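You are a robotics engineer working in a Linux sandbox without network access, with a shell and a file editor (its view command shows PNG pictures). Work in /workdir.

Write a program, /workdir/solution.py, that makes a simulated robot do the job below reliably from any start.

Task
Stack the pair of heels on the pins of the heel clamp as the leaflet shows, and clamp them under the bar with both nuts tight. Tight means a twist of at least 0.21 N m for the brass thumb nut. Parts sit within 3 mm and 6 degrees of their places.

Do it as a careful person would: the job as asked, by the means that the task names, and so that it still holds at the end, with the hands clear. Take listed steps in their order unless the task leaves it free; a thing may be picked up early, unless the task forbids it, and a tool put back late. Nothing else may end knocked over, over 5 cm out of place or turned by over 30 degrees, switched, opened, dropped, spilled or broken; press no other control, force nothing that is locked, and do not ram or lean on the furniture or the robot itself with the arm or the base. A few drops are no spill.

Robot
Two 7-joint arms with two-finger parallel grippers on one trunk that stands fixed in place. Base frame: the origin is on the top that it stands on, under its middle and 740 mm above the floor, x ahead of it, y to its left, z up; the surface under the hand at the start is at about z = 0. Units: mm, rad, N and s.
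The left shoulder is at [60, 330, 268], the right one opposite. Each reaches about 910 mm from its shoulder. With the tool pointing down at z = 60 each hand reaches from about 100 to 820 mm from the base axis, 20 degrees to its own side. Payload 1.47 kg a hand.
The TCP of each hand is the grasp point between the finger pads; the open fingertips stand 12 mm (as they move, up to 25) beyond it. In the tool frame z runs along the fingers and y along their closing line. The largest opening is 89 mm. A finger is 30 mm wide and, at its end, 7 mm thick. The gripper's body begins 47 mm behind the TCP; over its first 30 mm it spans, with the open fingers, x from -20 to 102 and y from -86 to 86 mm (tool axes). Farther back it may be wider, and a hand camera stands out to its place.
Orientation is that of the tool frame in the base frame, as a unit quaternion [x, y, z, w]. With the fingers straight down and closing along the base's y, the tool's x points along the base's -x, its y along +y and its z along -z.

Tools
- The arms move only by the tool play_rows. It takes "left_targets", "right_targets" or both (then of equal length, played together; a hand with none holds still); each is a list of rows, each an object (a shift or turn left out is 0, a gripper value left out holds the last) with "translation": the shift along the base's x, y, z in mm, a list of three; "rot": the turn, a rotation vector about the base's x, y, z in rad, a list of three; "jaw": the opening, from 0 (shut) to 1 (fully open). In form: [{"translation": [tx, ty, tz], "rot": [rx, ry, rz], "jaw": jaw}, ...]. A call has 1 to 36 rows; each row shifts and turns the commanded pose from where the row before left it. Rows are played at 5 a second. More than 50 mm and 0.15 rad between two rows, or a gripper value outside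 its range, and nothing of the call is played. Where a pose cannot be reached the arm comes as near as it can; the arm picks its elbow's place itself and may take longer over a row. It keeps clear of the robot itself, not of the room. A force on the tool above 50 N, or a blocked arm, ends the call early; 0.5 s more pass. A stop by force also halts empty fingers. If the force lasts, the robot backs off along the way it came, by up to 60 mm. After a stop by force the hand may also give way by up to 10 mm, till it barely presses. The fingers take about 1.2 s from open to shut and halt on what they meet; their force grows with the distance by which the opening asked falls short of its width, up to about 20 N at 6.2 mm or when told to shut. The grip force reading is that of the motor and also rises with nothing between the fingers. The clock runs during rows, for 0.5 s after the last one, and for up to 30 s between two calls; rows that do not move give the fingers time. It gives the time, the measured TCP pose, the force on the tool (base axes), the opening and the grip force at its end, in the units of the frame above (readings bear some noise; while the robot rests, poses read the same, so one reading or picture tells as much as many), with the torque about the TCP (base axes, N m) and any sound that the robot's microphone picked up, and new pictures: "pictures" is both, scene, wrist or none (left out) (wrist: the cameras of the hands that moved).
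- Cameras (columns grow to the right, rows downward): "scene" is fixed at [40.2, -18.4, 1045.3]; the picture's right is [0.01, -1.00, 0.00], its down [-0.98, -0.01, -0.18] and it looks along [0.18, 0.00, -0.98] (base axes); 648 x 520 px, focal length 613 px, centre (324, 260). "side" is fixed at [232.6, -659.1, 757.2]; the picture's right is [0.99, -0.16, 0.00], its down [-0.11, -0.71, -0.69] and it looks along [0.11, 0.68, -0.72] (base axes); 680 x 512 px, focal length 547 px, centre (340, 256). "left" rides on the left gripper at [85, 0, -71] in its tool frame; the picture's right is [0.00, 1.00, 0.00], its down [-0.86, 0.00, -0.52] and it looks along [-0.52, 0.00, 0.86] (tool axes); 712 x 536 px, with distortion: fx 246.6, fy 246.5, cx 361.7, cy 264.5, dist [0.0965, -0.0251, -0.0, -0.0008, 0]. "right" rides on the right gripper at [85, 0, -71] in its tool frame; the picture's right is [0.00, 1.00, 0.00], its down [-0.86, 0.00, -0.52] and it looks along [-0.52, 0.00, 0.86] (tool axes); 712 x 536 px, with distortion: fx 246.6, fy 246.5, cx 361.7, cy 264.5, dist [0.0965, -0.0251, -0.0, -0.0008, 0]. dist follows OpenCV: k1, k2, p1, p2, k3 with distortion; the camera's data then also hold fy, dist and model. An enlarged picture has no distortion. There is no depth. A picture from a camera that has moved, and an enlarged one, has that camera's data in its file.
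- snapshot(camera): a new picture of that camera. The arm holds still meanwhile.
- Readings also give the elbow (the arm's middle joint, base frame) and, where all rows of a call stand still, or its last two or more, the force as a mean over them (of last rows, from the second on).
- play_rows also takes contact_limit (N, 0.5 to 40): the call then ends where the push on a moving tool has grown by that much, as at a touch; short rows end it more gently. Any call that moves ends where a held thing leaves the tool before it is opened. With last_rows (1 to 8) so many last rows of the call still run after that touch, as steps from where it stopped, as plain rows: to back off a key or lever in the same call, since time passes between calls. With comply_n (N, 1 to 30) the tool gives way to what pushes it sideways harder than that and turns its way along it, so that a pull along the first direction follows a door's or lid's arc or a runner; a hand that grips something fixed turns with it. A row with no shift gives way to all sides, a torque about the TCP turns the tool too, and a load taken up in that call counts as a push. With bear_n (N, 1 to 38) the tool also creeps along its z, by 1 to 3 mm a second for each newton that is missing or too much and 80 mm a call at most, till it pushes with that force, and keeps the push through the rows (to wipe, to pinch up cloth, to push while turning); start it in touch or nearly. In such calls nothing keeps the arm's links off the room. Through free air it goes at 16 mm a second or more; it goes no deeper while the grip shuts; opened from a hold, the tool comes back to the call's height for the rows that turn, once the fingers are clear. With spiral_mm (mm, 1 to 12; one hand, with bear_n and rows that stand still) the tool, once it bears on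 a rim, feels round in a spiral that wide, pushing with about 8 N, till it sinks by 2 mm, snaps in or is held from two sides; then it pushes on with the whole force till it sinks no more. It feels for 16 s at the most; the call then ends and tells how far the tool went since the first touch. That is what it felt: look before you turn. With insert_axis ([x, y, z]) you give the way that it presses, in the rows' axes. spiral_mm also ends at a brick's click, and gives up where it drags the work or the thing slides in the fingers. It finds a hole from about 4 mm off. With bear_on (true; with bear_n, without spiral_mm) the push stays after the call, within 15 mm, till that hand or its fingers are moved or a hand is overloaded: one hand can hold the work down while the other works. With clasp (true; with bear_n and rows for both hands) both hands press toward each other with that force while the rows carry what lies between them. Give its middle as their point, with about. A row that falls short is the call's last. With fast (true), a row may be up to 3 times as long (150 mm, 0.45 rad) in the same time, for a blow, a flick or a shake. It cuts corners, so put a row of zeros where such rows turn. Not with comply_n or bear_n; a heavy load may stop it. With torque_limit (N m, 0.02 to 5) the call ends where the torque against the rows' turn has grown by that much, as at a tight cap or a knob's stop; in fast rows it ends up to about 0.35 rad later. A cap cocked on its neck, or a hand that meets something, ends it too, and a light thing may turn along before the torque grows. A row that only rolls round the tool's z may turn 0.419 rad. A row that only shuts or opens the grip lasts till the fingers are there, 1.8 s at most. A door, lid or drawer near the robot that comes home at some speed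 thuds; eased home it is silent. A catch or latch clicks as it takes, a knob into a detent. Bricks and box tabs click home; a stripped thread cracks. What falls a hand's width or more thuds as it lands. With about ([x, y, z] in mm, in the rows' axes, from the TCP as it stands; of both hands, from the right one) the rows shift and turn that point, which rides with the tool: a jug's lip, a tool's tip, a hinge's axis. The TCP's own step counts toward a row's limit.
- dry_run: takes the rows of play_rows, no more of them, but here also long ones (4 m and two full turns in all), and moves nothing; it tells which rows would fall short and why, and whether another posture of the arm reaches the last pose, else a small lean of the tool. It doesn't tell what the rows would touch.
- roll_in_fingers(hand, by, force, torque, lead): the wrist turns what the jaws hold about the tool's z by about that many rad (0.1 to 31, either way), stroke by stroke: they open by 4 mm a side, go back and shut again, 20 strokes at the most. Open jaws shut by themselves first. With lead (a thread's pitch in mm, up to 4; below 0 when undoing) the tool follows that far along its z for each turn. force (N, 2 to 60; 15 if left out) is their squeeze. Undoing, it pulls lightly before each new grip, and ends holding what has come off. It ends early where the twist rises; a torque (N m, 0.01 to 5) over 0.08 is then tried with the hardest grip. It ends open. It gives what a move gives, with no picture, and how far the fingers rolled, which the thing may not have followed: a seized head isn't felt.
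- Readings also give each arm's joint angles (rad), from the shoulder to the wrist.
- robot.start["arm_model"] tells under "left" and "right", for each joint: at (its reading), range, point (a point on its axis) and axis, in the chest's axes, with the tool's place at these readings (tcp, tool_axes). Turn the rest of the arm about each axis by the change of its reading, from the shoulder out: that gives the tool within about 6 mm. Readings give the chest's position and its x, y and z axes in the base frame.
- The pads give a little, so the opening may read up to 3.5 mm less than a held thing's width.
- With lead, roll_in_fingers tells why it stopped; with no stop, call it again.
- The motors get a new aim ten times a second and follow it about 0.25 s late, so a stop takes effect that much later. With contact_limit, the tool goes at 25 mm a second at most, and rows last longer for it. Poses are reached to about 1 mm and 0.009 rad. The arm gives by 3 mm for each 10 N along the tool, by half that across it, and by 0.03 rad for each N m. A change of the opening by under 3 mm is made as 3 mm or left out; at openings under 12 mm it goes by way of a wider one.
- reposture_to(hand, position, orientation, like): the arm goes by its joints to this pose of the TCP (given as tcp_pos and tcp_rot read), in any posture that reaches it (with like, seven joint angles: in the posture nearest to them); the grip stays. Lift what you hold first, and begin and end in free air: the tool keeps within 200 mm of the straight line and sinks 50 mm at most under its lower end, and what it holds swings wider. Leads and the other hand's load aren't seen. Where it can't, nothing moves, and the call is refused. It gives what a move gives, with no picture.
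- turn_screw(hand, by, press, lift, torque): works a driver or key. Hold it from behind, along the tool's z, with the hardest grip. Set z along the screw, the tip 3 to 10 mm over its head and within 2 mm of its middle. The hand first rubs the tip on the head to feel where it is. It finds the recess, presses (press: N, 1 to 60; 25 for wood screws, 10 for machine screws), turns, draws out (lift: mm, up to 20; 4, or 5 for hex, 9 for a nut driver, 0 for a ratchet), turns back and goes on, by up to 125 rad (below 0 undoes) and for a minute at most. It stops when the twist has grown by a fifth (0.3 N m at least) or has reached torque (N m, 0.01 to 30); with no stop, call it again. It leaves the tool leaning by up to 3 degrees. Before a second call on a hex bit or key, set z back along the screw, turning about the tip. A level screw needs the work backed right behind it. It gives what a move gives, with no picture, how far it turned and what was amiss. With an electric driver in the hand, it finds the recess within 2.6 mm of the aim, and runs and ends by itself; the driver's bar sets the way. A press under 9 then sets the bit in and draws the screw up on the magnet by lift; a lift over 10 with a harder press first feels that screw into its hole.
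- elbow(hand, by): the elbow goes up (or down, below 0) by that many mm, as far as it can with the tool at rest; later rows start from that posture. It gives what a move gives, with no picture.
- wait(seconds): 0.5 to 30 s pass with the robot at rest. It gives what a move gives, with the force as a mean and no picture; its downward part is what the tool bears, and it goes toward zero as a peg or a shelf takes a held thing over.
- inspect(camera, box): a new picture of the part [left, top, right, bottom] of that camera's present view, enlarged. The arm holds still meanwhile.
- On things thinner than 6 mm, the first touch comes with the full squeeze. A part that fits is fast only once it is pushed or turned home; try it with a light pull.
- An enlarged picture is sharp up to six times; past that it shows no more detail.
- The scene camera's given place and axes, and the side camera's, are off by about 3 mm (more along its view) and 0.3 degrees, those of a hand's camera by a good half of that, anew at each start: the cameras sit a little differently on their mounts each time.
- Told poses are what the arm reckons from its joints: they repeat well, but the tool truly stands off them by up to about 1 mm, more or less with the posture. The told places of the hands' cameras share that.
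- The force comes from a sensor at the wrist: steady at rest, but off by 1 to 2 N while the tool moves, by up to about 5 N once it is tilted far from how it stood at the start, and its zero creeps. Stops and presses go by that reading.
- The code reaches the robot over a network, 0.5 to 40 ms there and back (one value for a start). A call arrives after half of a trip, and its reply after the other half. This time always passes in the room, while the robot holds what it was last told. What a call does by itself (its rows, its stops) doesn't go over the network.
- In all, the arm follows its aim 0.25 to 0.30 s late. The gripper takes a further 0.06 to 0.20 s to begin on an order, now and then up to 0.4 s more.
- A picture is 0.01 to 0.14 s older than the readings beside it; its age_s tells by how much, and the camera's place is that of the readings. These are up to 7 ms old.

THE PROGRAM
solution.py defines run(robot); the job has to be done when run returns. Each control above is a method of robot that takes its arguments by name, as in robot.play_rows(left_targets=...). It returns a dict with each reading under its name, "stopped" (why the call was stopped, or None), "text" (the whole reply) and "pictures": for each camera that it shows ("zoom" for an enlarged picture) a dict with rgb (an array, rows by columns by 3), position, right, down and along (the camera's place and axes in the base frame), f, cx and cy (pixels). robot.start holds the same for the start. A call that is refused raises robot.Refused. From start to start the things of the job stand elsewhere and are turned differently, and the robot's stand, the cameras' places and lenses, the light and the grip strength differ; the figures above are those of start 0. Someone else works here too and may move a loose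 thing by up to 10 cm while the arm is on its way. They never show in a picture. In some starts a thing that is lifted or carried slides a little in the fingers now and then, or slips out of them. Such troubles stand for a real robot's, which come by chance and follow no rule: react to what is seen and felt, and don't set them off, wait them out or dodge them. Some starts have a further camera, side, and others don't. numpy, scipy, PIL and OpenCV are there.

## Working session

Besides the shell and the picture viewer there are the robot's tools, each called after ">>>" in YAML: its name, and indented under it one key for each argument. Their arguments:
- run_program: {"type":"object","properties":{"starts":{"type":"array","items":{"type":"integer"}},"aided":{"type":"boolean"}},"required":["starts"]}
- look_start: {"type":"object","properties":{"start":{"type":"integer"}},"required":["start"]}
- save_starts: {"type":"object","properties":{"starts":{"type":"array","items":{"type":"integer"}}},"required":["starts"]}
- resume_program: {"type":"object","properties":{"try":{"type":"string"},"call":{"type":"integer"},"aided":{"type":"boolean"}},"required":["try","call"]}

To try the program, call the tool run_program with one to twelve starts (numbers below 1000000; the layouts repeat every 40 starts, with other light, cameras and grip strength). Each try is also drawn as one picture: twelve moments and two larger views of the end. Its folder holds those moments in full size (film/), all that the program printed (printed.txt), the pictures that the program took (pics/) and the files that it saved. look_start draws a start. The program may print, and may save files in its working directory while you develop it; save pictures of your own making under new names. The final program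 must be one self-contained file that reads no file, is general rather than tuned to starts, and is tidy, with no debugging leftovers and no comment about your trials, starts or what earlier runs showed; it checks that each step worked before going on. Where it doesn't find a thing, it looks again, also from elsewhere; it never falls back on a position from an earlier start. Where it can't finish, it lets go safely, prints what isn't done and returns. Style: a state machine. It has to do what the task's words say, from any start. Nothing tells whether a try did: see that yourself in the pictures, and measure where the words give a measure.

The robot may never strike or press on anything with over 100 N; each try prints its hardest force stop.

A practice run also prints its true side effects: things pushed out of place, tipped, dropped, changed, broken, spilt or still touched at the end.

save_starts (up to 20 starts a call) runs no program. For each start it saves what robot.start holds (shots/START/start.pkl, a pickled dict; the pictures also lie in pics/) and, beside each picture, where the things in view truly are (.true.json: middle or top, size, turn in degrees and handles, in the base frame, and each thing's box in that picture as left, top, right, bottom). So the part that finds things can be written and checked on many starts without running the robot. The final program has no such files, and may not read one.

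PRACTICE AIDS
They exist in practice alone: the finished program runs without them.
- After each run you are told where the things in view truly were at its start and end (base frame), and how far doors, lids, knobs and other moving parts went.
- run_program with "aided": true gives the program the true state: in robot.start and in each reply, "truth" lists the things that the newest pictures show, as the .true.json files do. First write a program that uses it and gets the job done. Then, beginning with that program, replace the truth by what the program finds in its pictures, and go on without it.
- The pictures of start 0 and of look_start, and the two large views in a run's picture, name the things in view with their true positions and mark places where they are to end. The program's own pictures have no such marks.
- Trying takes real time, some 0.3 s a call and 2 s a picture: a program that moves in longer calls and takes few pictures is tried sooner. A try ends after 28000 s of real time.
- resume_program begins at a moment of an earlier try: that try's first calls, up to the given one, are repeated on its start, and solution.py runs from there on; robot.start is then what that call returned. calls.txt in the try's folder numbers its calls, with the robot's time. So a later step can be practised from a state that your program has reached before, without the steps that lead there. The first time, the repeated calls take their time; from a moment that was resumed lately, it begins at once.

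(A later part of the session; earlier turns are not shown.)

```bash
cd /workdir && ls && wc -l src/*.py && cat build.sh && cat src/a_base.py src/b_solid.py
```

```text
build.sh
dev
pics
runs
shots
solution.py
src
start0
view
   91 src/a_base.py
   82 src/b_solid.py
  298 src/c_arm.py
  245 src/d_vision.py
  169 src/e_things.py
  196 src/f_arms.py
   57 src/g_find.py
  189 src/h_grips.py
  227 src/i_bench.py
  424 src/j_job.py
    4 src/z_run.py
 1982 total
#!/bin/bash
# usage: build.sh [extra dev file]
cd /workdir; cat src/[a-y]_*.py > dev/core.py
if [ -n "$1" ]; then cat dev/core.py "$@" > solution.py; else cat dev/core.py src/z_run.py > solution.py; fi
"""Stack a pair of heels on the pins of a heel clamp and clamp them under the bar.

Every thing is found in pictures by fitting a model of its edges.  Every posture is
chosen by inverse kinematics against a capsule model of the robot and the room.  The job
itself is a state machine (class Job) in which each state checks its own outcome.

Poses are 4 x 4 matrices in the base frame; units are mm, rad, N and s.
"""
import itertools
from contextlib import suppress
from dataclasses import dataclass, field, replace

import cv2
import numpy as np
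from scipy.spatial.transform import Rotation

UP = np.array([0.0, 0.0, 1.0])
HANDS = ("left", "right")
OTHER = {"left": "right", "right": "left"}


# --------------------------------------------------------------------------- geometry

def rotation(vector):
    return Rotation.from_rotvec(vector).as_matrix()


def rotation_vector(matrix):
    return Rotation.from_matrix(matrix[:3, :3]).as_rotvec()


def pose(position=(0, 0, 0), matrix=np.eye(3)):
    result = np.eye(4)
    result[:3, :3] = matrix
    result[:3, 3] = position
    return result


def flat_pose(x, y, z, yaw=0.0):
    return pose((x, y, z), rotation(UP * yaw))


def inverse(frame):
    return pose(-frame[:3, :3].T @ frame[:3, 3], frame[:3, :3].T)


def apply(frame, points):
    return np.asarray(points, float) @ frame[:3, :3].T + frame[:3, 3]


def shifted(frame, shift):
    return pose(frame[:3, 3] + shift, frame[:3, :3])


def turned(frame, vector, about):
    """The frame turned by a rotation vector about a point."""
    matrix = rotation(vector)
    return pose(about + matrix @ (frame[:3, 3] - about), matrix @ frame[:3, :3])


def yaw_of(frame):
    return np.arctan2(frame[1, 0] - frame[0, 1], frame[0, 0] + frame[1, 1])


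def tilt_of(frame):
    return np.arccos(np.clip(frame[2, 2], -1, 1))


def wrap(angle, period=2 * np.pi):
    return (angle + period / 2) % period - period / 2


def norm(vectors):
    return np.linalg.norm(vectors, axis=-1)


def unit(vectors):
    return vectors / (norm(vectors)[..., None] + 1e-12)


def apart(one, two):
    """Distance and angle between two poses."""
    return norm(one[:3, 3] - two[:3, 3]), norm(rotation_vector(inverse(one) @ two))


def is_near(one, two, distance, angle):
    return all(np.less(apart(one, two), (distance, angle)))


def box_points(low, high):
    return np.array(list(itertools.product(*zip(low, high))), float)


class Solid:
    """A convex prism: an anticlockwise outline between two heights, set in a frame."""

    def __init__(self, outline, bottom, top, frame=np.eye(4)):
        outline = np.asarray(outline, float)
        self.outline, self.bottom, self.top, self.frame = outline, bottom, top, frame
        along = unit(np.roll(outline, -1, 0) - outline)
        sides = np.column_stack([along[:, 1], -along[:, 0], np.zeros(len(outline))])
        offsets = np.r_[(sides[:, :2] * outline).sum(1), top, -bottom]
        self.normals = np.vstack([sides, UP, -UP]) @ frame[:3, :3].T
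        self.offsets = offsets + self.normals @ frame[:3, 3]
        self.corners = apply(frame, [(x, y, z) for z in (bottom, top) for x, y in outline])

    def placed(self, frame):
        return Solid(self.outline, self.bottom, self.top, frame @ self.frame)

    def gap(self, points, widening=0.0):
        """How far points lie outside (a lower bound; below 0 inside), with the outline widened."""
        heights = points @ self.normals.T - self.offsets
        return np.maximum(heights[..., :-2].max(-1) - widening, heights[..., -2:].max(-1))

    def crossed(self, starts, ends, margin=0.0):
        """Which of the segments pass through the solid, grown by a margin."""
        room = self.offsets + margin - starts @ self.normals.T
        rate = (ends - starts) @ self.normals.T
        where = room / np.where(np.abs(rate) < 1e-9, 1e-9, rate)
        enter = np.where(rate <= -1e-9, where, 0.0).max(-1)
        leave = np.where(rate > -1e-9, where, 1.0).min(-1)
        return enter < leave


def circle(radius, centre=(0, 0), count=24):
    angles = np.arange(count) * 2 * np.pi / count
    return np.column_stack([np.cos(angles), np.sin(angles)]) * radius + centre


def rectangle(x_low, x_high, y_low, y_high):
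    return np.array([(x_low, y_low), (x_high, y_low), (x_high, y_high), (x_low, y_high)], float)


def segment_distance(a, b, c, d):
    """Distance between the segments a-b and c-d."""
    u, v, w = b - a, d - c, a - c
    uu, vv, uv, uw, vw = (np.einsum("...k,...k", x, y)
                          for x, y in ((u, u), (v, v), (u, v), (u, w), (v, w)))
    s = np.clip((uv * vw - vv * uw) / (uu * vv - uv * uv + 1e-6), 0, 1)
    t = np.clip((uv * s + vw) / (vv + 1e-6), 0, 1)
    s = np.clip((uv * t - uw) / (uu + 1e-6), 0, 1)
    return norm(w + s[..., None] * u - t[..., None] * v)


# --------------------------------------------------------------------------- the gripper

FULL_OPENING = 89.0


def tip_depth(opening):
    """How far the fingertips stand beyond the TCP; the fingers swing on 55 mm links."""
    return np.sqrt(55.0 ** 2 - (opening / 2 - 9.0) ** 2) - 30.0


def finger_solids(opening):
    """Both fingers with their links and the gripper's body, in the tool frame."""
    half, tip = opening / 2, tip_depth(opening)
    solids = [Solid(rectangle(-28, 28, -55, 55), -120, -46)]
    for side in (1, -1):
        for half_x, inner, outer, bottom, top in ((15, 0, 7, tip - 42, tip), (10, 0, 15, tip - 50, tip - 10),
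                                                  (14, 2, 24, -50, tip - 34), (10, 14, 46, -60, tip - 46)):
            low, high = sorted((side * (half + inner), side * (half + outer)))
            solids.append(Solid(rectangle(-half_x, half_x, low, high), bottom, top))
    return solids


def finger_points(opening):
    """Points on the skin of the fingers, in the tool frame."""
    half, tip = opening / 2, tip_depth(opening)
    rings = ((13, 0, 0), (13, 7, 0), (15, 0, 2), (15, 7, 2), (15, 7, 8), (15, 0, 10), (10, 15, 10), (15, 7, 22),
             (10, 15, 24), (13, 24, 36), (10, 44, 62))
    return np.array([(x, side * (half + out), tip - up) for side in (1, -1) for half_x, out, up in rings
                     for x in np.linspace(-half_x, half_x, 5)])
```

```bash
cd /workdir && cat src/d_vision.py src/e_things.py
```

```text
# --------------------------------------------------------------------------- vision

class Shape:
    """The edges of a thing and the solids that it fills, in its own frame."""

    def __init__(self, spacing=3.0):
        self.spacing = spacing
        self.solids = []
        self.edges = np.zeros((0, 4, 3))    # point, tangent and the normals of the two faces
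        self.weights = np.zeros((0, 2))     # as a silhouette, and with both faces in view

    def line(self, start, end, one, two, weight=1.0, crease=0.4):
        start, end = np.array(start, float), np.array(end, float)
        count = max(1, int(round(norm(end - start) / self.spacing)))
        points = start + (end - start) * (np.arange(count)[:, None] + 0.5) / count
        rows = [(point, unit(end - start), one, two) for point in points]
        self.edges = np.concatenate([self.edges, rows])
        self.weights = np.concatenate([self.weights, [(weight, weight * crease)] * count])
        return self

    def marking(self, outline, height, facing=UP, weight=1.0):
        """A figure drawn on a face, or the mouth of a hole."""
        for a, b in zip(outline, np.roll(outline, -1, 0)):
            self.line((*a, height), (*b, height), facing, facing, weight, 1.0)
        return self

    def prism(self, outline, bottom, top, weights=(1.0, 1.0, 1.0), core=None):
        """weights: of the lower rim, the upright edges and the upper rim; core: a convex outline within."""
        solid = Solid(outline, bottom, top)
        self.solids.append(solid if core is None else Solid(core, bottom, top))
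        sides = solid.normals[:-2]
        for a, b, side, before in zip(outline, np.roll(outline, -1, 0), sides, np.roll(sides, 1, 0)):
            self.line((*a, bottom), (*b, bottom), side, -UP, weights[0])
            self.line((*a, bottom), (*a, top), side, before, weights[1], 0.0)
            self.line((*a, top), (*b, top), side, UP, weights[2])
        return self

    def add(self, shape, frame, weight):
        """Take in another shape."""
        edges = shape.edges @ frame[:3, :3].T
        edges[:, 0] += frame[:3, 3]
        self.edges = np.concatenate([self.edges, edges])
        self.weights = np.concatenate([self.weights, shape.weights * weight])
        self.solids += shape.placed_solids(frame)
        return self

    def placed_solids(self, frame):
        return [solid.placed(frame) for solid in self.solids]

    def corners(self, frame=np.eye(4)):
        return apply(frame, np.vstack([solid.corners for solid in self.solids]))

    def seen_edges(self, frame, eye, most=1000):
        """Points, tangents and weights of the edges that the thing shows to an eye."""
        eye = apply(inverse(frame), eye)
        facing = np.einsum("nk,njk->nj", eye - self.edges[:, 0], self.edges[:, 2:]) > 0
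        weights = np.where(facing.all(1), self.weights[:, 1], self.weights[:, 0]) * facing.any(1)
        kept = np.nonzero(weights)[0]
        kept = kept[np.linspace(0, len(kept) - 1, min(len(kept), most)).astype(int)]
        edges, weights = self.edges[kept], weights[kept]
        free = np.ones(len(edges), bool)
        for solid in self.solids if len(self.solids) > 1 else ():
            free &= ~solid.crossed(eye, edges[:, 0], -0.25)
        return apply(frame, edges[free, 0]), edges[free, 1] @ frame[:3, :3].T, weights[free]


def camera_pose(picture):
    return pose(picture["position"], np.column_stack([picture["right"], picture["down"], picture["along"]]))


class View:
    """A picture, the pose of its camera and what stands in front of that camera."""

    def __init__(self, picture, frame, solids=(), capsules=None):
        self.levels = [np.asarray(picture["rgb"], np.float32)]
        for _ in range(4):
            self.levels.append(cv2.pyrDown(self.levels[-1]))
        self.levels[0] = cv2.GaussianBlur(self.levels[0], (0, 0), 0.7)
        self.size = np.array(self.levels[0].shape[1::-1])
        self.frame = frame
        self.focal = np.array([picture["f"], picture.get("fy", picture["f"])], float)
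        self.centre = np.array([picture["cx"], picture["cy"]], float)
        self.distortion = picture.get("dist", (0.0,) * 5)
        self.solids, self.capsules = list(solids), capsules

    @property
    def eye(self):
        return self.frame[:3, 3]

    def project(self, points):
        """Pixel places of points; those behind the camera land far outside the picture."""
        local = (points - self.eye) @ self.frame[:3, :3]
        x, y = np.moveaxis(local[..., :2] / np.maximum(local[..., 2:], 1.0), -1, 0)
        k1, k2, p1, p2, k3 = self.distortion
        r2 = np.minimum(x * x + y * y, 2.9)
        scale = 1 + r2 * (k1 + r2 * (k2 + r2 * k3))
        bent = np.stack([x * scale + 2 * p1 * x * y + p2 * (r2 + 2 * x * x),
                         y * scale + 2 * p2 * x * y + p1 * (r2 + 2 * y * y)], -1)
        return np.clip(self.centre + self.focal * bent, -1e4, 1e4)

    def frames(self, points, border=3):
        places = self.project(points)
        return ((places > border) & (places < self.size - border)).all(-1)

    def shows(self, points, solids=()):
        """Which points lie in the picture with nothing in front of them."""
        shown = self.frames(points)
        for solid in self.solids + list(solids):
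            shown &= ~solid.crossed(self.eye, points, 0.3)
        if self.capsules is not None:
            a, b, radii = self.capsules
            shown &= (segment_distance(self.eye, points[:, None], a, b) > radii).all(1)
        return shown

    def pixel_size(self, point):
        return max((point - self.eye) @ self.frame[:3, 2], 30.0) / self.focal[0]

    def colours(self, points, step=0.0):
        """The colours at a two-dimensional array of points, blurred to suit a step in mm."""
        pixels = step / self.pixel_size(points.reshape(-1, 3).mean(0))
        level = int(np.clip(np.log2(max(pixels, 1.0)) + 0.3, 0, len(self.levels) - 1))
        places = ((self.project(points) - 0.5) / 2 ** level).astype(np.float32)
        return cv2.remap(self.levels[level], places, None, cv2.INTER_LINEAR, borderMode=cv2.BORDER_REPLICATE)


def contrast_weight(contrast):
    """From 0 where the colour hardly changes to 1 at a plain edge."""
    return contrast ** 2 / (contrast ** 2 + 0.035 ** 2)


def edge_evidence(view, shape, frame, reach, solids):
    """For each edge point in view: its normal, and the offsets and strengths of the edges along that."""
    points, tangents, weights = shape.seen_edges(frame, view.eye)
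    whole = weights.sum()
    normals = np.cross(tangents, unit(points - view.eye))
    shown = view.shows(points, solids) & (norm(normals) > 0.2)
    points, tangents, normals, weights = points[shown], tangents[shown], unit(normals[shown]), weights[shown]
    if not len(points):
        return None
    step = max(reach / 7, 0.8 * view.pixel_size(frame[:3, 3]))
    offsets = step * np.arange(-9, 10)
    lines = points[:, None] + offsets[:, None] * normals[:, None]
    along = min(1.5 * step, 1.0)
    colours = np.mean([view.colours(lines + k * along * tangents[:, None], step) for k in (-1, 0, 1)], 0)
    slopes = norm(colours[:, 2:] - colours[:, :-2])
    before, here, after = slopes[:, :-2], slopes[:, 1:-1], slopes[:, 2:]
    peaks = (here > before) & (here >= after)
    places = offsets[2:-2] + step * np.where(peaks, (after - before) / (4 * here - 2 * after - 2 * before + 1e-6), 0)
    strengths = peaks * contrast_weight(here / (norm(colours[:, 2:-2]) + 60))
    strengths *= np.sqrt(here / (cv2.dilate(here, np.ones((1, 7))) + 1e-6))
    return points, normals, weights, places, strengths, step, weights.sum() / whole


@dataclass
class Fit:
    frame: np.ndarray
    support: float = 0.0        # the share of the edges in view that the picture bears out
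    seen: float = 0.0           # the share of the edges that is in view


def fit(shape, guess, view, spread, reach=4.0, solids=(), axes=np.eye(3)):
    """Move a shape from a guess onto the edges in a picture.

    spread: how far it may well lie from the guess, along and about some axes."""
    frame, freedoms = guess, np.kron(np.eye(2), axes)
    stiffness = freedoms / np.array(spread, float) ** 2 @ freedoms.T
    finest = max(0.5, 1.6 * view.pixel_size(guess[:3, 3]))
    for reach in np.geomspace(max(reach, finest), finest, 2 + int(1.5 * np.log2(max(reach / finest, 1)))):
        evidence = edge_evidence(view, shape, frame, reach, solids)
        if evidence is None:
            return Fit(frame)
        points, normals, weights, places, strengths, step, seen = evidence
        levers = np.column_stack([normals, np.cross(points - frame[:3, 3], normals)])
        strayed = np.r_[frame[:3, 3] - guess[:3, 3], rotation_vector(frame @ inverse(guess))]
        change = np.zeros(6)
        for width in np.maximum(np.linspace(0.55, 0.3, 4) * reach, step):
            shares = strengths * np.exp(-0.5 * ((places - (levers @ change)[:, None]) / width) ** 2)
            total = shares.sum(1)
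            aims = (shares * places).sum(1) / (total + 1e-9)
            trust = weights * total / (total + 0.2) / (2 * width) ** 2
            information = levers.T * trust @ levers + stiffness
            change = np.linalg.solve(information, levers.T @ (trust * aims) - stiffness @ strayed)
        frame = shifted(turned(frame, change[3:], frame[:3, 3]), change[:3])
    support = weights @ shares.max(1) / weights.sum()
    return Fit(frame, support, seen)


def edge_maps(colours, count=12):
    """For each of some directions a map of how well each cell shows an edge with that normal."""
    gx, gy = (cv2.Sobel(colours, cv2.CV_32F, dx, 1 - dx, scale=0.25) for dx in (1, 0))
    xx, yy, xy = (gx * gx).sum(2), (gy * gy).sum(2), (gx * gy).sum(2)
    size = np.sqrt(xx + yy)
    ridge = (size / (cv2.dilate(size, np.ones((3, 3))) + 1e-6)) ** 2
    scale = ridge * contrast_weight(0.6 * size / (norm(colours) + 60)) / (xx + yy + 1e-6)
    doubled = np.arange(count)[:, None, None] * 2 * np.pi / count
    return (scale * (np.cos(doubled) * (xx - yy) + np.sin(doubled) * 2 * xy)).astype(np.float32)


def search(view, shape, rests, centre, radius, cell, tint=None, variants=1):
    """Slide a shape, in each of its resting poses, over a level square about a centre.

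    tint tells which colours the thing may have.  Gives (score, pose) for the best places, with a
    number of variants of the pose for each."""
    height = np.mean([shape.corners(rest)[:, 2].min() for rest in rests[:3]]) + 8.0
    count = int(radius / cell)

    def level_grid(cells):
        steps = np.arange(-cells, cells + 1) * cell
        return np.dstack([*np.meshgrid(centre[0] + steps, centre[1] + steps), np.full((len(steps),) * 2, height)])

    grid = level_grid(count)
    allowed = view.frames(grid).astype(np.float32)
    if tint is not None:
        matches = tint(view.colours(grid, cell)).astype(np.float32)
        allowed *= np.clip(2.5 * cv2.blur(matches, (max(int(16 / cell), 1),) * 2), 0, 1)
    if allowed.max() < 0.9:
        return []
    outlines = []
    for rest in rests:
        points, tangents, weights = shape.seen_edges(shifted(rest, (*centre[:2], 0)), view.eye, 100)
        rays = points - view.eye
        flat = view.eye + rays * ((height - view.eye[2]) / rays[:, 2:])
        normals = np.cross(tangents, rays)
        outlines.append(((flat[:, :2] - centre[:2]) / cell, np.arctan2(normals[:, 1], normals[:, 0]), weights))
    half = int(min(max(np.abs(cells).max() for cells, _, _ in outlines), 150)) + 1
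    ground = level_grid(count + half)
    maps = edge_maps(view.colours(ground, cell)) * view.frames(ground)
    windows = np.lib.stride_tricks.sliding_window_view(maps, grid.shape[:2], axis=(1, 2))
    scores = []
    for cells, angles, weights in outlines:
        columns, rows = np.clip(np.rint(cells).astype(int) + half, 0, 2 * half).T
        shares = windows[np.rint(angles * len(maps) / np.pi).astype(int) % len(maps), rows, columns]
        scores.append(np.tensordot((weights / weights.sum()).astype(np.float32), shares, 1) * allowed)
    scores = np.array(scores)
    best = scores.max(0)
    found = []
    for row, column in zip(*np.nonzero((best == cv2.dilate(best, np.ones((int(24 / cell),) * 2))) & (best > 0.15))):
        near = np.s_[max(row - 3, 0):row + 4, max(column - 3, 0):column + 4]
        near_scores = scores[:, *near].reshape(len(rests), -1)
        for k in np.argsort(-near_scores.max(1))[:variants]:
            x, y, _ = grid[near].reshape(-1, 3)[near_scores[k].argmax()]
            found.append((near_scores[k].max(), shifted(rests[k], (x, y, 0))))
    return sorted(found, key=lambda item: -item[0])


# --------------------------------------------------------------------------- the things

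LAYER = 8.0
PLATE_TOP, PIN_TOP, POST_TOP, STUD_TOP = 14.0, 41.8, 46.0, 69.0
THREAD_TOP, PITCH = 64.0, 1.25      # a nut slides over the stud's plain end down to the thread
STATION_X, PIN_X, STUD_X = 44.0, 11.0, 105.0
BAR_HEIGHT, BAR_WIDTH = 10.0, 24.0
NUT_HEIGHT, HUB_HEIGHT, WHEEL_RADIUS, HUB_RADIUS = 17.0, 6.0, 15.0, 8.0
HEEL_BREAST = -24.0


def heel_outline(half_width):
    """A heel from above, about the point between its holes: the round back toward +y."""
    angles = np.linspace(0, np.pi, 25)
    back = np.column_stack([half_width * np.cos(angles), (half_width + 2) * np.sin(angles)])
    corner = np.array([(0, 2), (0.6, 0.6), (2, 0)]) + (0.88 - half_width, HEEL_BREAST)
    return np.vstack([back, corner, corner[::-1] * (-1, 1)])


def lift_shape(half_width):
    shape = Shape().prism(heel_outline(half_width), 0, LAYER)
    for side in (1, -1):
        shape.marking(circle(3.0, (side * PIN_X, 0), 12), LAYER)
    return shape


def tip_shape():
    return Shape().prism(heel_outline(22.0), 0, LAYER - 0.7)


def bar_shape():
    end = np.array([(118, -11.85), (119.85, -10), (119.85, 10), (118, 11.85)])
    shape = Shape(5.0).prism(np.vstack([end, -end]), 0, BAR_HEIGHT)
    for side in (1, -1):
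        shape.marking(circle(4.9, (side * STUD_X, 0), 16), BAR_HEIGHT)
    return shape


def nut_shape():
    star = circle(1.0) * np.tile([WHEEL_RADIUS, 13.85], 12)[:, None]
    shape = Shape().prism(star, HUB_HEIGHT, NUT_HEIGHT, (1.0, 0.5, 1.0), core=circle(14.0))
    shape.prism(circle(HUB_RADIUS), 0, HUB_HEIGHT, (1.0, 1.0, 0.3))
    return shape.marking(circle(4.4, count=16), NUT_HEIGHT).marking(circle(4.4, count=16), 0, -UP)


def clamp_shape():
    shape = Shape(5.0).prism(rectangle(-124.7, 124.7, -44.7, 44.7), 1, PLATE_TOP - 1, (0.2, 0.2, 0.4))
    for side in (1, -1):
        shape.marking(heel_outline(31.0) + (side * STATION_X, 0), PLATE_TOP)
        shape.prism(circle(9.0, (side * STUD_X, 0)), PLATE_TOP, POST_TOP, (0.0, 0.5, 1.0))
        shape.prism(circle(4.0, (side * STUD_X, 0)), POST_TOP, STUD_TOP - 1, (0.0, 0.6, 0.0))
        for pin in (side * STATION_X + PIN_X, side * STATION_X - PIN_X):
            shape.prism(circle(2.5, (pin, 0)), PLATE_TOP, PIN_TOP - 1.5, (0.0, 0.7, 0.0))
            shape.marking(circle(1.35, (pin, 0), 6), PIN_TOP, weight=0.7)
    return shape


def board_shape(length, width):
    return Shape(6.0).prism(rectangle(-length / 2, length / 2, -width / 2, width / 2), 0, LAYER)


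def fingertip_shape():
    """The outline that the open fingertips show to the hand's camera, in the tool frame."""
    shape, face = Shape(1.7), (1.0, 0.0, 0.0)
    for side in (1, -1):
        for start, end in (((15.5, 51.7, 8.7), (15.5, 51.7, -0.3)), ((14.75, 47.5, 11.23), (14.75, 50.8, 11.23)),
                           ((-10.5, 44.5, 11.03), (11.5, 44.5, 11.03)), ((-14.5, 44.5, 8), (-14.5, 44.5, -16))):
            shape.line(np.multiply(start, (1, side, 1)), np.multiply(end, (1, side, 1)), face, face, 1.0, 1.0)
    return shape


def tint(warmth, yellowness, red):
    """A test for colours by their ranges of log(red / green), log(green / blue) and red."""
    def test(colours):
        r, g, b = np.moveaxis(colours + 4.0, -1, 0)
        measures = zip((np.log(r / g), np.log(g / b), r), (warmth, yellowness, red))
        return np.all([(low < measure) & (measure < high) for measure, (low, high) in measures], 0)
    return test


def brass_tint(colours):
    return tint((0.0, 0.6), (0.68, 9), (45, 999))(colours) | tint((-0.08, 0.2), (0.2, 9), (190, 999))(colours) | (colours[..., 0] > 241)


def level_rests(height, period, count):
    return [flat_pose(0, 0, height, yaw) for yaw in np.arange(count) * period / count]


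def tumbled_rests(shape, height, tilts, count):
    """Poses of a shape tipped toward every side, with its lowest point at a height and its middle over the origin."""
    rests = []
    for tilt, heading in itertools.product(tilts, np.arange(count) * 2 * np.pi / count):
        rest = pose(matrix=rotation(UP * heading) @ rotation((0, tilt, 0)))
        corners = shape.corners(rest)
        rests.append(shifted(rest, (*-corners.mean(0)[:2], height - corners[:, 2].min())))
    return rests


@dataclass(eq=False)
class Kind:
    """A kind of thing: how it looks, how it may lie and how many there are."""
    name: str
    shape: Shape
    tint: object
    rests: list
    count: int = 2
    cell: float = 1.6       # the step in which pictures are searched for it
    lean: float = 0.12      # how far it may well lean out of its resting pose

    def __post_init__(self):
        corners = self.shape.corners()
        self.low, self.high = corners.min(0), corners.max(0)
        self.middle = (self.low + self.high) / 2
        self.radius = norm(corners - self.middle).max()

    def points(self, frame):
        """Points all over the box about a thing at a pose."""
        counts = np.ceil((self.high - self.low) / 60).astype(int) + 1
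        return apply(frame, list(itertools.product(*map(np.linspace, self.low, self.high, counts))))

    def squeezed(self, direction, share):
        """The same thing shortened to a share along a direction."""
        squeeze = pose(matrix=np.eye(3) - (1 - share) * np.outer(direction, direction))
        return replace(self, shape=Shape().add(self.shape, squeeze, 1.0))


HEEL_RESTS = level_rests(5.0, 2 * np.pi, 48)
WIDE = Kind("wide lift", lift_shape(29.0), tint((0.04, 0.38), (0.12, 0.56), (40, 999)), HEEL_RESTS)
MEDIUM = Kind("medium lift", lift_shape(26.5), tint((0.5, 1.3), (-0.1, 0.45), (25, 999)), HEEL_RESTS)
NARROW = Kind("narrow lift", lift_shape(24.0), tint((0.25, 0.62), (0.1, 0.6), (25, 190)), HEEL_RESTS)
TIP = Kind("rubber tip", tip_shape(), tint((-0.12, 0.28), (-0.18, 0.24), (0, 90)), HEEL_RESTS)
BAR = Kind("bar", bar_shape(), tint((-0.1, 0.22), (-0.14, 0.23), (40, 999)), level_rests(5.0, np.pi, 90), 1, 2.2, 0.03)
NUT = Kind("thumb nut", nut_shape(), brass_tint,
           level_rests(5.0, np.pi / 6, 3) + tumbled_rests(nut_shape(), 5.0, (0.8, np.pi / 2), 16), cell=1.1)
CLAMP = Kind("clamp", clamp_shape(), tint((-0.6, 0.03), (-0.1, 0.5), (20, 200)), level_rests(0.0, 2 * np.pi, 120), 1, 2.4, 0.002)
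BOARDS = tuple(Kind("board", board_shape(*size), None, level_rests(0.0, np.pi, 90), 1, 3.5, 0.002)
               for size in ((250, 180), (260, 150)))
HEELS = (WIDE, MEDIUM, NARROW, TIP)
PARTS = (*HEELS, BAR, NUT)
FINGERTIPS = fingertip_shape()

# The leaflet leans on its stand; its frame lies under the middle of the sheet's lower edge.
LEAFLET_HALF_WIDTH, LEAFLET_DEPTH, LEAFLET_HEIGHT = 210.0, 150.0, 265.0


def leaflet_solid(x, y, half_width=LEAFLET_HALF_WIDTH):
    profile = [(0, 0), (LEAFLET_DEPTH + 45, 0), (LEAFLET_DEPTH + 45, LEAFLET_HEIGHT), (LEAFLET_DEPTH, LEAFLET_HEIGHT)]
    return Solid(profile, -half_width, half_width, pose((x, y, 0), rotation((np.pi / 2, 0, 0))))


def find_leaflet(views):
    """Where the leaflet's lower edge is, from the step from white to darker all round its sheet."""
    slope = unit(np.array([LEAFLET_DEPTH, 0, LEAFLET_HEIGHT]))
    across = np.array([0.0, 1.0, 0.0])
    rim = [(y * across + 2 * slope, slope) for y in np.linspace(-200, 200, 14)]
    rim += [(side * LEAFLET_HALF_WIDTH * across + up * slope, -side * across)
            for side in (1, -1) for up in np.linspace(10, 200, 10)]
    points, inward = np.moveaxis(np.array(rim), 1, 0)
    places = np.array(list(itertools.product(np.arange(300, 580, 4.0), np.arange(-600, 500, 5.0), [0.0])))
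    votes = np.zeros(len(places))
    for view in views:
        inner, outer = (places[:, None] + points + 5 * way * inward for way in (1, -1))
        light, dark = (view.colours(side, 2.0) + 10 for side in (inner, outer))
        white = (light[..., 2] > 0.68 * light.max(-1)) & (light[..., 2] > 100)
        step = np.clip(np.log(light[..., 2] / dark[..., 2]), -0.3, 0.3) / 0.3
        votes += ((np.where(white, step, -0.3) - 0.1) * view.frames(inner) * view.frames(outer)).sum(1)
    return (places[votes.argmax(), :2], votes.max()) if votes.max() > 5 else None
```

```bash
cd /workdir && cat src/f_arms.py src/g_find.py src/h_grips.py
```

```text
# --------------------------------------------------------------------------- the robot

class Setback(Exception):
    """A step did not go as it should have."""


# Upper arm upright, forearm raised, and the shoulder's bulge turned to the back.
PARKED = np.array([1.2, 0.0, -1.25, 1.3, 0.0, 2.35, 0.0])


def pointing_down(position, heading=0.0, lean=0.0):
    """A tool pose with the camera toward a heading, leaning about the fingers' closing line."""
    return pose(position, rotation(UP * heading) @ np.diag([1.0, -1.0, -1.0]) @ rotation((0, lean, 0)))


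class Arms:
    """The robot's controls and cameras in terms of poses."""

    def __init__(self, robot):
        self.robot = robot
        self.readings = dict(robot.start)
        self.room = Room()
        self.room.take_in(np.vstack(arm_capsules("left", self.joints("left"))), 60.0)
        self.loads = {}         # by hand: the kind of part that it holds, and that part's pose in the tool frame
        self.aims = {hand: self.tool(hand) for hand in HANDS}
        self.lenses = {camera: View(picture, inverse(self.mount(camera)) @ camera_pose(picture))
                       for camera, picture in robot.start["pictures"].items()}      # each in the frame of its mount

    def call(self, control, **arguments):
        try:
            reply = getattr(self.robot, control)(**arguments)
        except self.robot.Refused as refusal:
            raise Setback(f"{control} was refused: {refusal}") from refusal
        self.readings.update(reply)
        return reply

    def tool(self, hand):
        return pose(self.readings[hand + "_tcp_pos"], Rotation.from_quat(self.readings[hand + "_tcp_rot"]).as_matrix())

    def mount(self, camera):
        return self.tool(camera) if camera in HANDS else np.eye(4)

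    def joints(self, hand):
        return np.array(self.readings[hand + "_joint angles"], float)

    def opening(self, hand):
        return float(self.readings[hand + "_opening"])

    def force(self, hand):
        return np.array(self.readings[hand + "_wrist_force"], float)

    def twist(self, hand):
        """The torque about the upright axis; above 0 where something resists a clockwise turn."""
        return float(self.readings[hand + "_torque"][2])

    def rows(self, hand, poses, opening=None):
        rows = [{"translation": (two[:3, 3] - one[:3, 3]).tolist(), "rot": rotation_vector(two @ inverse(one)).tolist()}
                for one, two in zip([self.aims[hand]] + poses, poses)]
        return rows if opening is None else [dict(row, jaw=float(np.clip(opening / FULL_OPENING, 0, 1))) for row in rows]

    def reaches(self, hand, poses):
        """Whether the robot itself finds that it can run straight through poses."""
        return "short" not in self.call("dry_run", **{hand + "_targets": self.rows(hand, poses)})["text"]

    def play(self, hand, poses, opening=None, **limits):
        """Run the tool through poses, one a row.  Gives why it stopped early, or None."""
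        for first in range(0, len(poses), 36):
            batch = poses[first:first + 36]
            stopped = self.call("play_rows", **{hand + "_targets": self.rows(hand, batch, opening)}, **limits)["stopped"]
            strayed = apart(self.tool(hand), batch[-1])[0] > 5
            self.aims[hand] = self.tool(hand) if stopped or strayed else batch[-1]
            if stopped or strayed:
                return stopped or "out of reach"
        return None

    def move(self, hand, target, step=25.0, opening=None):
        """Go straight through free air."""
        stopped = self.play(hand, between(self.aims[hand], target, step, 0.12), opening)
        if stopped:
            raise Setback(f"the {hand} hand did not get where it should ({stopped})")

    def feel(self, hand, target, limit=5.0, step=2.5):
        """Go straight and slowly till a touch.  Gives how far from the target the hand has ended."""
        self.play(hand, between(self.aims[hand], target, step, 0.03), contact_limit=limit)
        return apart(self.tool(hand), target)[0]

    def grip(self, hand, opening):
        self.play(hand, [self.aims[hand]], opening)

    def release(self, hand, opening):
        """Open from a hold; the arm then settles where nothing strains it."""
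        self.grip(hand, opening)
        self.aims[hand] = self.tool(hand)

    def load_points(self, hand):
        return self.loads[hand][0].points(self.loads[hand][1]) if hand in self.loads else np.zeros((0, 3))

    def load_solids(self):
        return [solid for hand, (kind, held) in self.loads.items()
                for solid in kind.shape.placed_solids(self.tool(hand) @ held)]

    def planner(self, hand, other_joints=PARKED):
        return Planner(hand, self.room, other_joints, self.load_points(hand))

    def can_move(self, hand, target):
        """Whether the arm can take the tool straight to a pose, clear of the robot and the room."""
        planner, joints = self.planner(hand, self.joints(OTHER[hand])), self.joints(hand)[None]
        for step in between(self.aims[hand], target):
            joints, reached = follow(hand, joints, step)
            if not (reached & in_range(joints) & (planner.clearance(joints) >= LEAST_GAP))[0]:
                return False
        return self.reaches(hand, [target])

    def is_parked(self, hand):
        return np.abs(self.joints(hand) - PARKED).max() < 0.3

    def rise(self, hand):
        """Lift the hand and its load straight up to the height at which they may travel."""
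        points = np.vstack([finger_points(self.opening(hand)), self.load_points(hand)])
        lacking = TRAVEL_HEIGHT + 10 - apply(self.tool(hand), points)[:, 2].min()
        if lacking > 5:
            self.move(hand, shifted(self.aims[hand], UP * lacking), 12.0)

    def travel(self, hand, goal):
        """Take an arm to a posture by a clear route."""
        self.rise(hand)
        planner = self.planner(hand, self.joints(OTHER[hand]))
        route = planner.route(self.joints(hand), goal)
        if route is None:
            raise Setback(f"there is no clear way for the {hand} arm")
        for posture in route:
            for leg in planner.legs(self.joints(hand), posture):
                self.swing(hand, leg)

    def swing(self, hand, goal, halvings=3):
        """Go straight in joint space; a way that the robot refuses is tried in halves."""
        tool = tool_pose(hand, goal)
        try:
            reply = self.call("reposture_to", hand=hand, position=tool[:3, 3].tolist(), like=goal.tolist(),
                              orientation=Rotation.from_matrix(tool[:3, :3]).as_quat().tolist())
        except Setback:
            if not halvings:
                self.room.refused[hand].append(goal)
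                raise
            self.swing(hand, (self.joints(hand) + goal) / 2, halvings - 1)
            self.swing(hand, goal, halvings - 1)
            return
        self.aims[hand] = self.tool(hand)
        if reply["stopped"] or apart(self.tool(hand), tool)[0] > 8:
            raise Setback(f"the {hand} arm was stopped on its way ({reply['stopped']})")

    def park(self, hand):
        if not self.is_parked(hand):
            self.travel(hand, PARKED)

    def go(self, hand, posture):
        """Send one arm to work, with the other out of its way."""
        self.park(OTHER[hand])
        self.travel(hand, posture)

    def viewed(self, camera, picture):
        """A picture just taken, with the robot and the room as what may hide things in it."""
        a, b, radii = [TRUNK_A[:-1]], [TRUNK_B[:-1]], [TRUNK_R[:-1]]
        for hand in HANDS:
            kept = CAPSULE_LINK < (5 if hand == camera else 8)
            for column, values in zip((a, b, radii), (*arm_capsules(hand, self.joints(hand)), CAPSULE_R)):
                column.append(values[kept])
        mount, solids = self.mount(camera), list(self.room.solids)
        if camera in HANDS:
            solids += [solid.placed(mount) for solid in finger_solids(self.opening(camera))]
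        capsules = [np.concatenate(column) for column in (a, b, radii)]
        return View(picture, mount @ self.lenses[camera].frame, solids, capsules)

    def look(self, camera, points):
        """An enlarged picture of some points."""
        lens = self.lenses[camera]
        places = np.clip(lens.project(apply(inverse(self.mount(camera)), points)), 0, lens.size)
        low, high = places.min(0), places.max(0)
        size = lens.size * np.clip(((high - low + 10) / lens.size).max(), 1 / 6, 1)
        corner = np.clip((low + high - size) / 2, 0, lens.size - size)
        box = [int(value) for value in (*corner, *(corner + size))]
        return self.viewed(camera, self.call("inspect", camera=camera, box=box)["pictures"]["zoom"])

    def calibrate(self, hand):
        """Find how a hand's camera sits on its mount, from where it sees the open fingertips."""
        if self.opening(hand) < FULL_OPENING - 1:
            self.grip(hand, FULL_OPENING)
        tool = self.tool(hand)
        view = self.look(hand, apply(tool, FINGERTIPS.edges[:, 0] * 1.15))
        view.solids = []
        found = fit(FINGERTIPS, tool, view, (2.5, 2.5, 2.5, 0.002, 0.002, 0.003), 5.0)
        if found.support > 0.7:
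            self.lenses[hand].frame[:3, 3] -= apply(inverse(tool), found.frame[:3, 3])
        return found.support > 0.7


# --------------------------------------------------------------------------- finding things

@dataclass(eq=False)
class Sighting:
    kind: Kind
    frame: np.ndarray
    score: float
    failed_grips: list = field(default_factory=list)

    @property
    def middle(self):
        return apply(self.frame, self.kind.middle)

    def solids(self):
        return self.kind.shape.placed_solids(self.frame)


def tint_share(view, kind, frame, solids=()):
    """The share of a thing's face that has its kind's colour."""
    points = kind.middle + (kind.high - kind.low) * 0.28 * np.random.default_rng(0).uniform(-1, 1, (40, 3))
    points = apply(frame, points)
    shown = view.shows(points, solids)
    return kind.tint(view.colours(points[None, shown])).mean() if shown.sum() >= 10 else 0.0


def sightings_near(view, kind, centre, radius, solids=(), height=0.0):
    """The things of a kind that a picture seems to show about a place, the likeliest first."""
    found = []
    cell = max(kind.cell, view.pixel_size(np.r_[centre[:2], 0]))
    guesses = search(view, kind.shape, [shifted(rest, UP * height) for rest in kind.rests], centre, radius, cell, kind.tint)
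    spread = (6, 6, 5 if kind in PARTS else 1.5, kind.lean, kind.lean, 0.2)
    for score, guess in guesses[:4]:
        if score < 0.55 * guesses[0][0] or (kind in PARTS and tint_share(view, kind, guess, solids) < 0.4):
            continue
        result = fit(kind.shape, guess, view, spread, 2.5 * cell, solids)
        found.append(Sighting(kind, result.frame, result.support * min(1.0, 0.35 + result.seen)))
    return distinct(found)


def distinct(sightings):
    """The sightings by their scores, without those that a better one accounts for."""
    kept = []
    for one in sorted(sightings, key=lambda sighting: -sighting.score):
        if all(norm((one.middle - two.middle)[:2]) > min(one.kind.radius, two.kind.radius) for two in kept):
            kept.append(one)
    return kept


def sightings_in(view, kind, low, high, solids=(), heights=(0.0,)):
    """The things of a kind that a picture seems to show in a part of the bench."""
    radius = 75.0 if kind.radius < 50 else 150.0
    counts = np.ceil((np.array(high) - low) / (2 * radius)).astype(int)
    tiles = itertools.product(*(a + (np.arange(n) + 0.5) * (b - a) / n for a, b, n in zip(low, high, counts)))
    return distinct([one for tile, height in itertools.product(tiles, heights)
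                     for one in sightings_near(view, kind, np.array(tile), radius, solids, height)])


# --------------------------------------------------------------------------- grips

TIP_GAP = 1.5           # the fingertips stay this far above what a part lies on
RELEASE = 8.0           # the fingers open by this much to let go
MOST_TILT = 0.45        # a part that leans more has to be set upright first
HOVER = 100.0           # from this far off a part is examined
NUT_GRIP_WIDTH = 2 * WHEEL_RADIUS * np.cos(np.pi / 12)
WHEEL_MIDDLE = np.array([0.0, 0.0, (HUB_HEIGHT + NUT_HEIGHT) / 2])
BODY_POINTS = np.vstack([box_points((-36, -55, -120), (36, 55, -46)), box_points((-70, -20, -118), (-60, 20, -78)),
                         box_points((70, -22, -95), (110, 22, -60))])


@dataclass
class Grip:
    held: np.ndarray    # the part's pose in the tool frame
    width: float
    cost: float

    def tool(self, frame):
        """The tool's pose with the part at a pose."""
        return frame @ inverse(self.held)


def grip_at(middle, heading, lean, slide, width, cost, up=UP, floor=0.0):
    """A grip about a point of a part, as deep as it may be without going below a floor along up."""
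    tool = pointing_down(middle, heading, lean) @ pose((slide, 0, 0))
    height = (apply(tool, finger_points(width)) @ up).min() - floor
    return Grip(inverse(tool @ pose((0, 0, (TIP_GAP - height) / (tool[:3, 2] @ up)))), width, cost)


def upright_grips(kind, floor=0.0, steep=False):
    """The grips on a part that lies the right way up, the best first; steep ones serve only to move it aside."""
    if kind is NUT:
        lines = [(WHEEL_MIDDLE, heading, NUT_GRIP_WIDTH, 0.0) for heading in (np.arange(12) + 0.5) * np.pi / 6]
        stances = ((0.2, 0, 1.2), (0.35, 2, 2.2), (0.5, 4, 3.5))
    elif kind is BAR:
        offsets = ((8, 0.0), (25, 1.5), (-15, 2.0)) + steep * ((55, 3.0), (-55, 3.0), (80, 4.0), (-80, 4.0), (105, 5.0), (-105, 5.0))
        lines = [((side * offset, 0, BAR_HEIGHT / 2), heading, BAR_WIDTH, cost)
                 for heading, side in ((0, 1), (np.pi, -1)) for offset, cost in offsets]
        stances = ((0.17, 0, 1.5), (0.35, 0, 3.0))
    else:
        length, width = (kind.high - kind.low)[1::-1]
        lines = [((0, kind.middle[1], LAYER / 2), heading, length, 0.0) for heading in (0, np.pi)]
        lines += [((0, -2, LAYER / 2), heading, width, 0.7) for heading in (np.pi / 2, -np.pi / 2)]
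        stances = ((0, 7, 0.9), (0.17, 5, 1.5), (0.35, 7, 3.0), (0.5, 9, 4.5)) + steep * ((0.65, 10, 5.0), (0.8, 10, 6.0))
    stances = [(0, 0, 0.0)] + [(way * lean, way * slide, cost) for way in (1, -1) for lean, slide, cost in stances]
    grips = [grip_at(middle, heading, lean, slide, width, cost + more, floor=floor)
             for middle, heading, width, cost in lines for lean, slide, more in stances]
    return sorted(grips, key=lambda grip: grip.cost)


def righting_grips(frame):
    """The grips on a nut that has fallen over: across its wheel, with the closing line level."""
    up, tilt = frame[2, :3], tilt_of(frame)
    heading = np.arctan2(up[1], up[0])
    floor = (NUT.shape.corners() @ up).min()
    return [grip_at(WHEEL_MIDDLE, heading + turn, -way * (tilt - share), 0, NUT_GRIP_WIDTH, 2 * share, up, floor)
            for share in (0.0, 0.25, 0.5, 0.75) if share < tilt for turn, way in ((0, 1), (np.pi, -1))]


def hand_is_clear(tool, openings, solids):
    """Whether the gripper has room at a pose, at each opening and on its last stretch there."""
    fingers = np.vstack([finger_points(opening) for opening in openings])
    fingers = apply(tool, np.vstack([fingers, fingers - 12 * UP]))
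    body = apply(tool, BODY_POINTS)
    return (fingers[:, 2].min() > -0.5 and body[:, 2].min() > 15
            and all(solid.gap(fingers, 2.5).min() > -0.5 and solid.gap(body).min() > 8 for solid in solids))


def carrying_pose(kind, grip, tool):
    """The pose straight above a tool pose at which the hand and its part clear everything on the bench."""
    points = apply(tool, np.vstack([finger_points(grip.width), kind.points(grip.held)]))
    return shifted(tool, UP * max(TRAVEL_HEIGHT + 12 - points[:, 2].min(), 20.0))


def departure(kind, grip, tool):
    """The poses by which a hand leaves with a part: up off what it lies on, then back along the fingers."""
    lifted = shifted(tool, UP * 10)
    return [lifted, lifted @ pose(UP * (carrying_pose(kind, grip, tool) - lifted)[2, 3] / tool[2, 2])]


def levelled(frame, about):
    """A frame turned upright by the shortest way."""
    return turned(frame, unit(np.cross(frame[:3, 2], UP)) * tilt_of(frame), about)


def resting_goals(part, grip, spots):
    """Costs and poses for setting a part down upright, or nearly so, on one of some spots (cost, place, turn)."""
    goals = []
    level = grip.tool(levelled(part.frame, part.middle))
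    lean = np.arccos(np.clip(-level[2, 2], -1, 1))
    for (cost, spot, turn), tilt in itertools.product(spots, (0.0, 0.2, 0.4, 0.55)):
        if tilt == 0 or (tilt < lean and part.kind is NUT):
            tool = turned(level, unit(np.cross(UP, level[:3, 2])) * tilt, part.middle)
            tool = turned(tool, UP * turn, part.middle)
            frame = tool @ grip.held
            lowest = min(part.kind.shape.corners(frame)[:, 2].min(), apply(tool, finger_points(grip.width))[:, 2].min() - 1)
            goals.append((cost + 6 * tilt, shifted(frame, spot - np.r_[apply(frame, part.kind.middle)[:2], lowest])))
    return sorted(goals, key=lambda goal: goal[0])


@dataclass
class Placing:
    """How a hand brings a part that it holds down to a goal."""
    goal: np.ndarray
    run: Run
    cost: float


def plan_placing(room, hand, kind, grip, goals, solids, near, budget=np.inf):
    """The cheapest way to one of some goals (pairs of a cost and a pose of the part), or None."""
    planner, best = Planner(hand, room, PARKED, kind.points(grip.held)), None
    for cost, goal in goals:
        tool = grip.tool(goal)
        if cost + 0.4 < budget and hand_is_clear(tool, (grip.width, grip.width + RELEASE), solids):
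            run = planner.run([carrying_pose(kind, grip, tool), tool], near)
            if run is not None and cost + run.cost < budget:
                best, budget = Placing(goal, run, cost + run.cost), min(cost + run.cost, cost + 1.2)
    return best


@dataclass
class Plan:
    """How a hand takes up a part so that it can bring it to a goal."""
    hand: str
    grip: Grip
    opening: float
    run: Run
    cost: float


def plan_transfer(arms, part, grips, goals, solids):
    """The cheapest plan that takes a part by one of some grips to one of goals(grip), or None."""
    best = None
    for grip, hand in itertools.product(sorted(grips, key=lambda grip: grip.cost), HANDS):
        cost = grip.cost + (0.0 if arms.is_parked(OTHER[hand]) else 0.6)
        budget = np.inf if best is None else best.cost
        if cost + 0.9 > budget or any(by == hand and is_near(grip.held, held, 2.0, 0.08) for by, held in part.failed_grips):
            continue
        tool = grip.tool(part.frame)
        margin = next((gap for gap in (14, 10, 7) if hand_is_clear(tool, (grip.width, grip.width + gap), solids)), None)
        if margin is None:
            continue
        run = Planner(hand, arms.room, PARKED).run([tool @ pose(-HOVER * UP), tool, *departure(part.kind, grip, tool)],
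                                                   None if arms.is_parked(hand) else arms.joints(hand))
        if run is None:
            continue
        cost += run.cost + (14 - margin) / 6
        placing = plan_placing(arms.room, hand, part.kind, grip, goals(grip), solids, run.last, budget - cost)
        if placing is not None:
            best = Plan(hand, grip, grip.width + margin, run, cost + placing.cost)
    return best


@dataclass
class Stroke:
    """How a hand turns a nut: clockwise from a yaw through an angle, beginning in a posture above it."""
    hand: str
    grip: Grip
    yaw: float
    angle: float
    posture: np.ndarray
    cost: float

    def tool(self, nut, height=0.0):
        """The tool's pose at the stroke's beginning, with the nut at a pose."""
        return self.grip.tool(flat_pose(*nut[:3, 3] + UP * height, self.yaw))


def plan_stroke(arms, hand, seat):
    """The best stroke of a hand for a nut on its way down to a seat, or None."""
    planner, best = arms.planner(hand), None
    angles = np.arange(19) * np.pi / 12
    lengths = np.arange(3, len(angles), 3)      # whole eighths of a turn
    for grip in upright_grips(NUT, floor=1.5):
        if abs(wrap(np.arctan2(*grip.held[0, 1::-1]) - angles[1])) > 0.1:
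            continue
        if best is not None and best.cost < grip.cost + 1.5:
            break
        for yaw in np.arange(12) * np.pi / 6:
            tools = [grip.tool(flat_pose(*seat[:3, 3], yaw - angle)) for angle in angles]
            costs, ways, gaps = planner.runs([shifted(tools[0], UP * 60), shifted(tools[0], UP * 30)] + tools)
            totals = grip.cost + costs[:, None] + crowding(gaps[:, 2 + lengths] - 2) + 4 / angles[lengths]
            if totals.size and totals.min() < (99 if best is None else best.cost):
                way, length = np.unravel_index(totals.argmin(), totals.shape)
                best = Stroke(hand, grip, yaw, angles[lengths[length]], ways[way, 0], totals.min())
    return best
```

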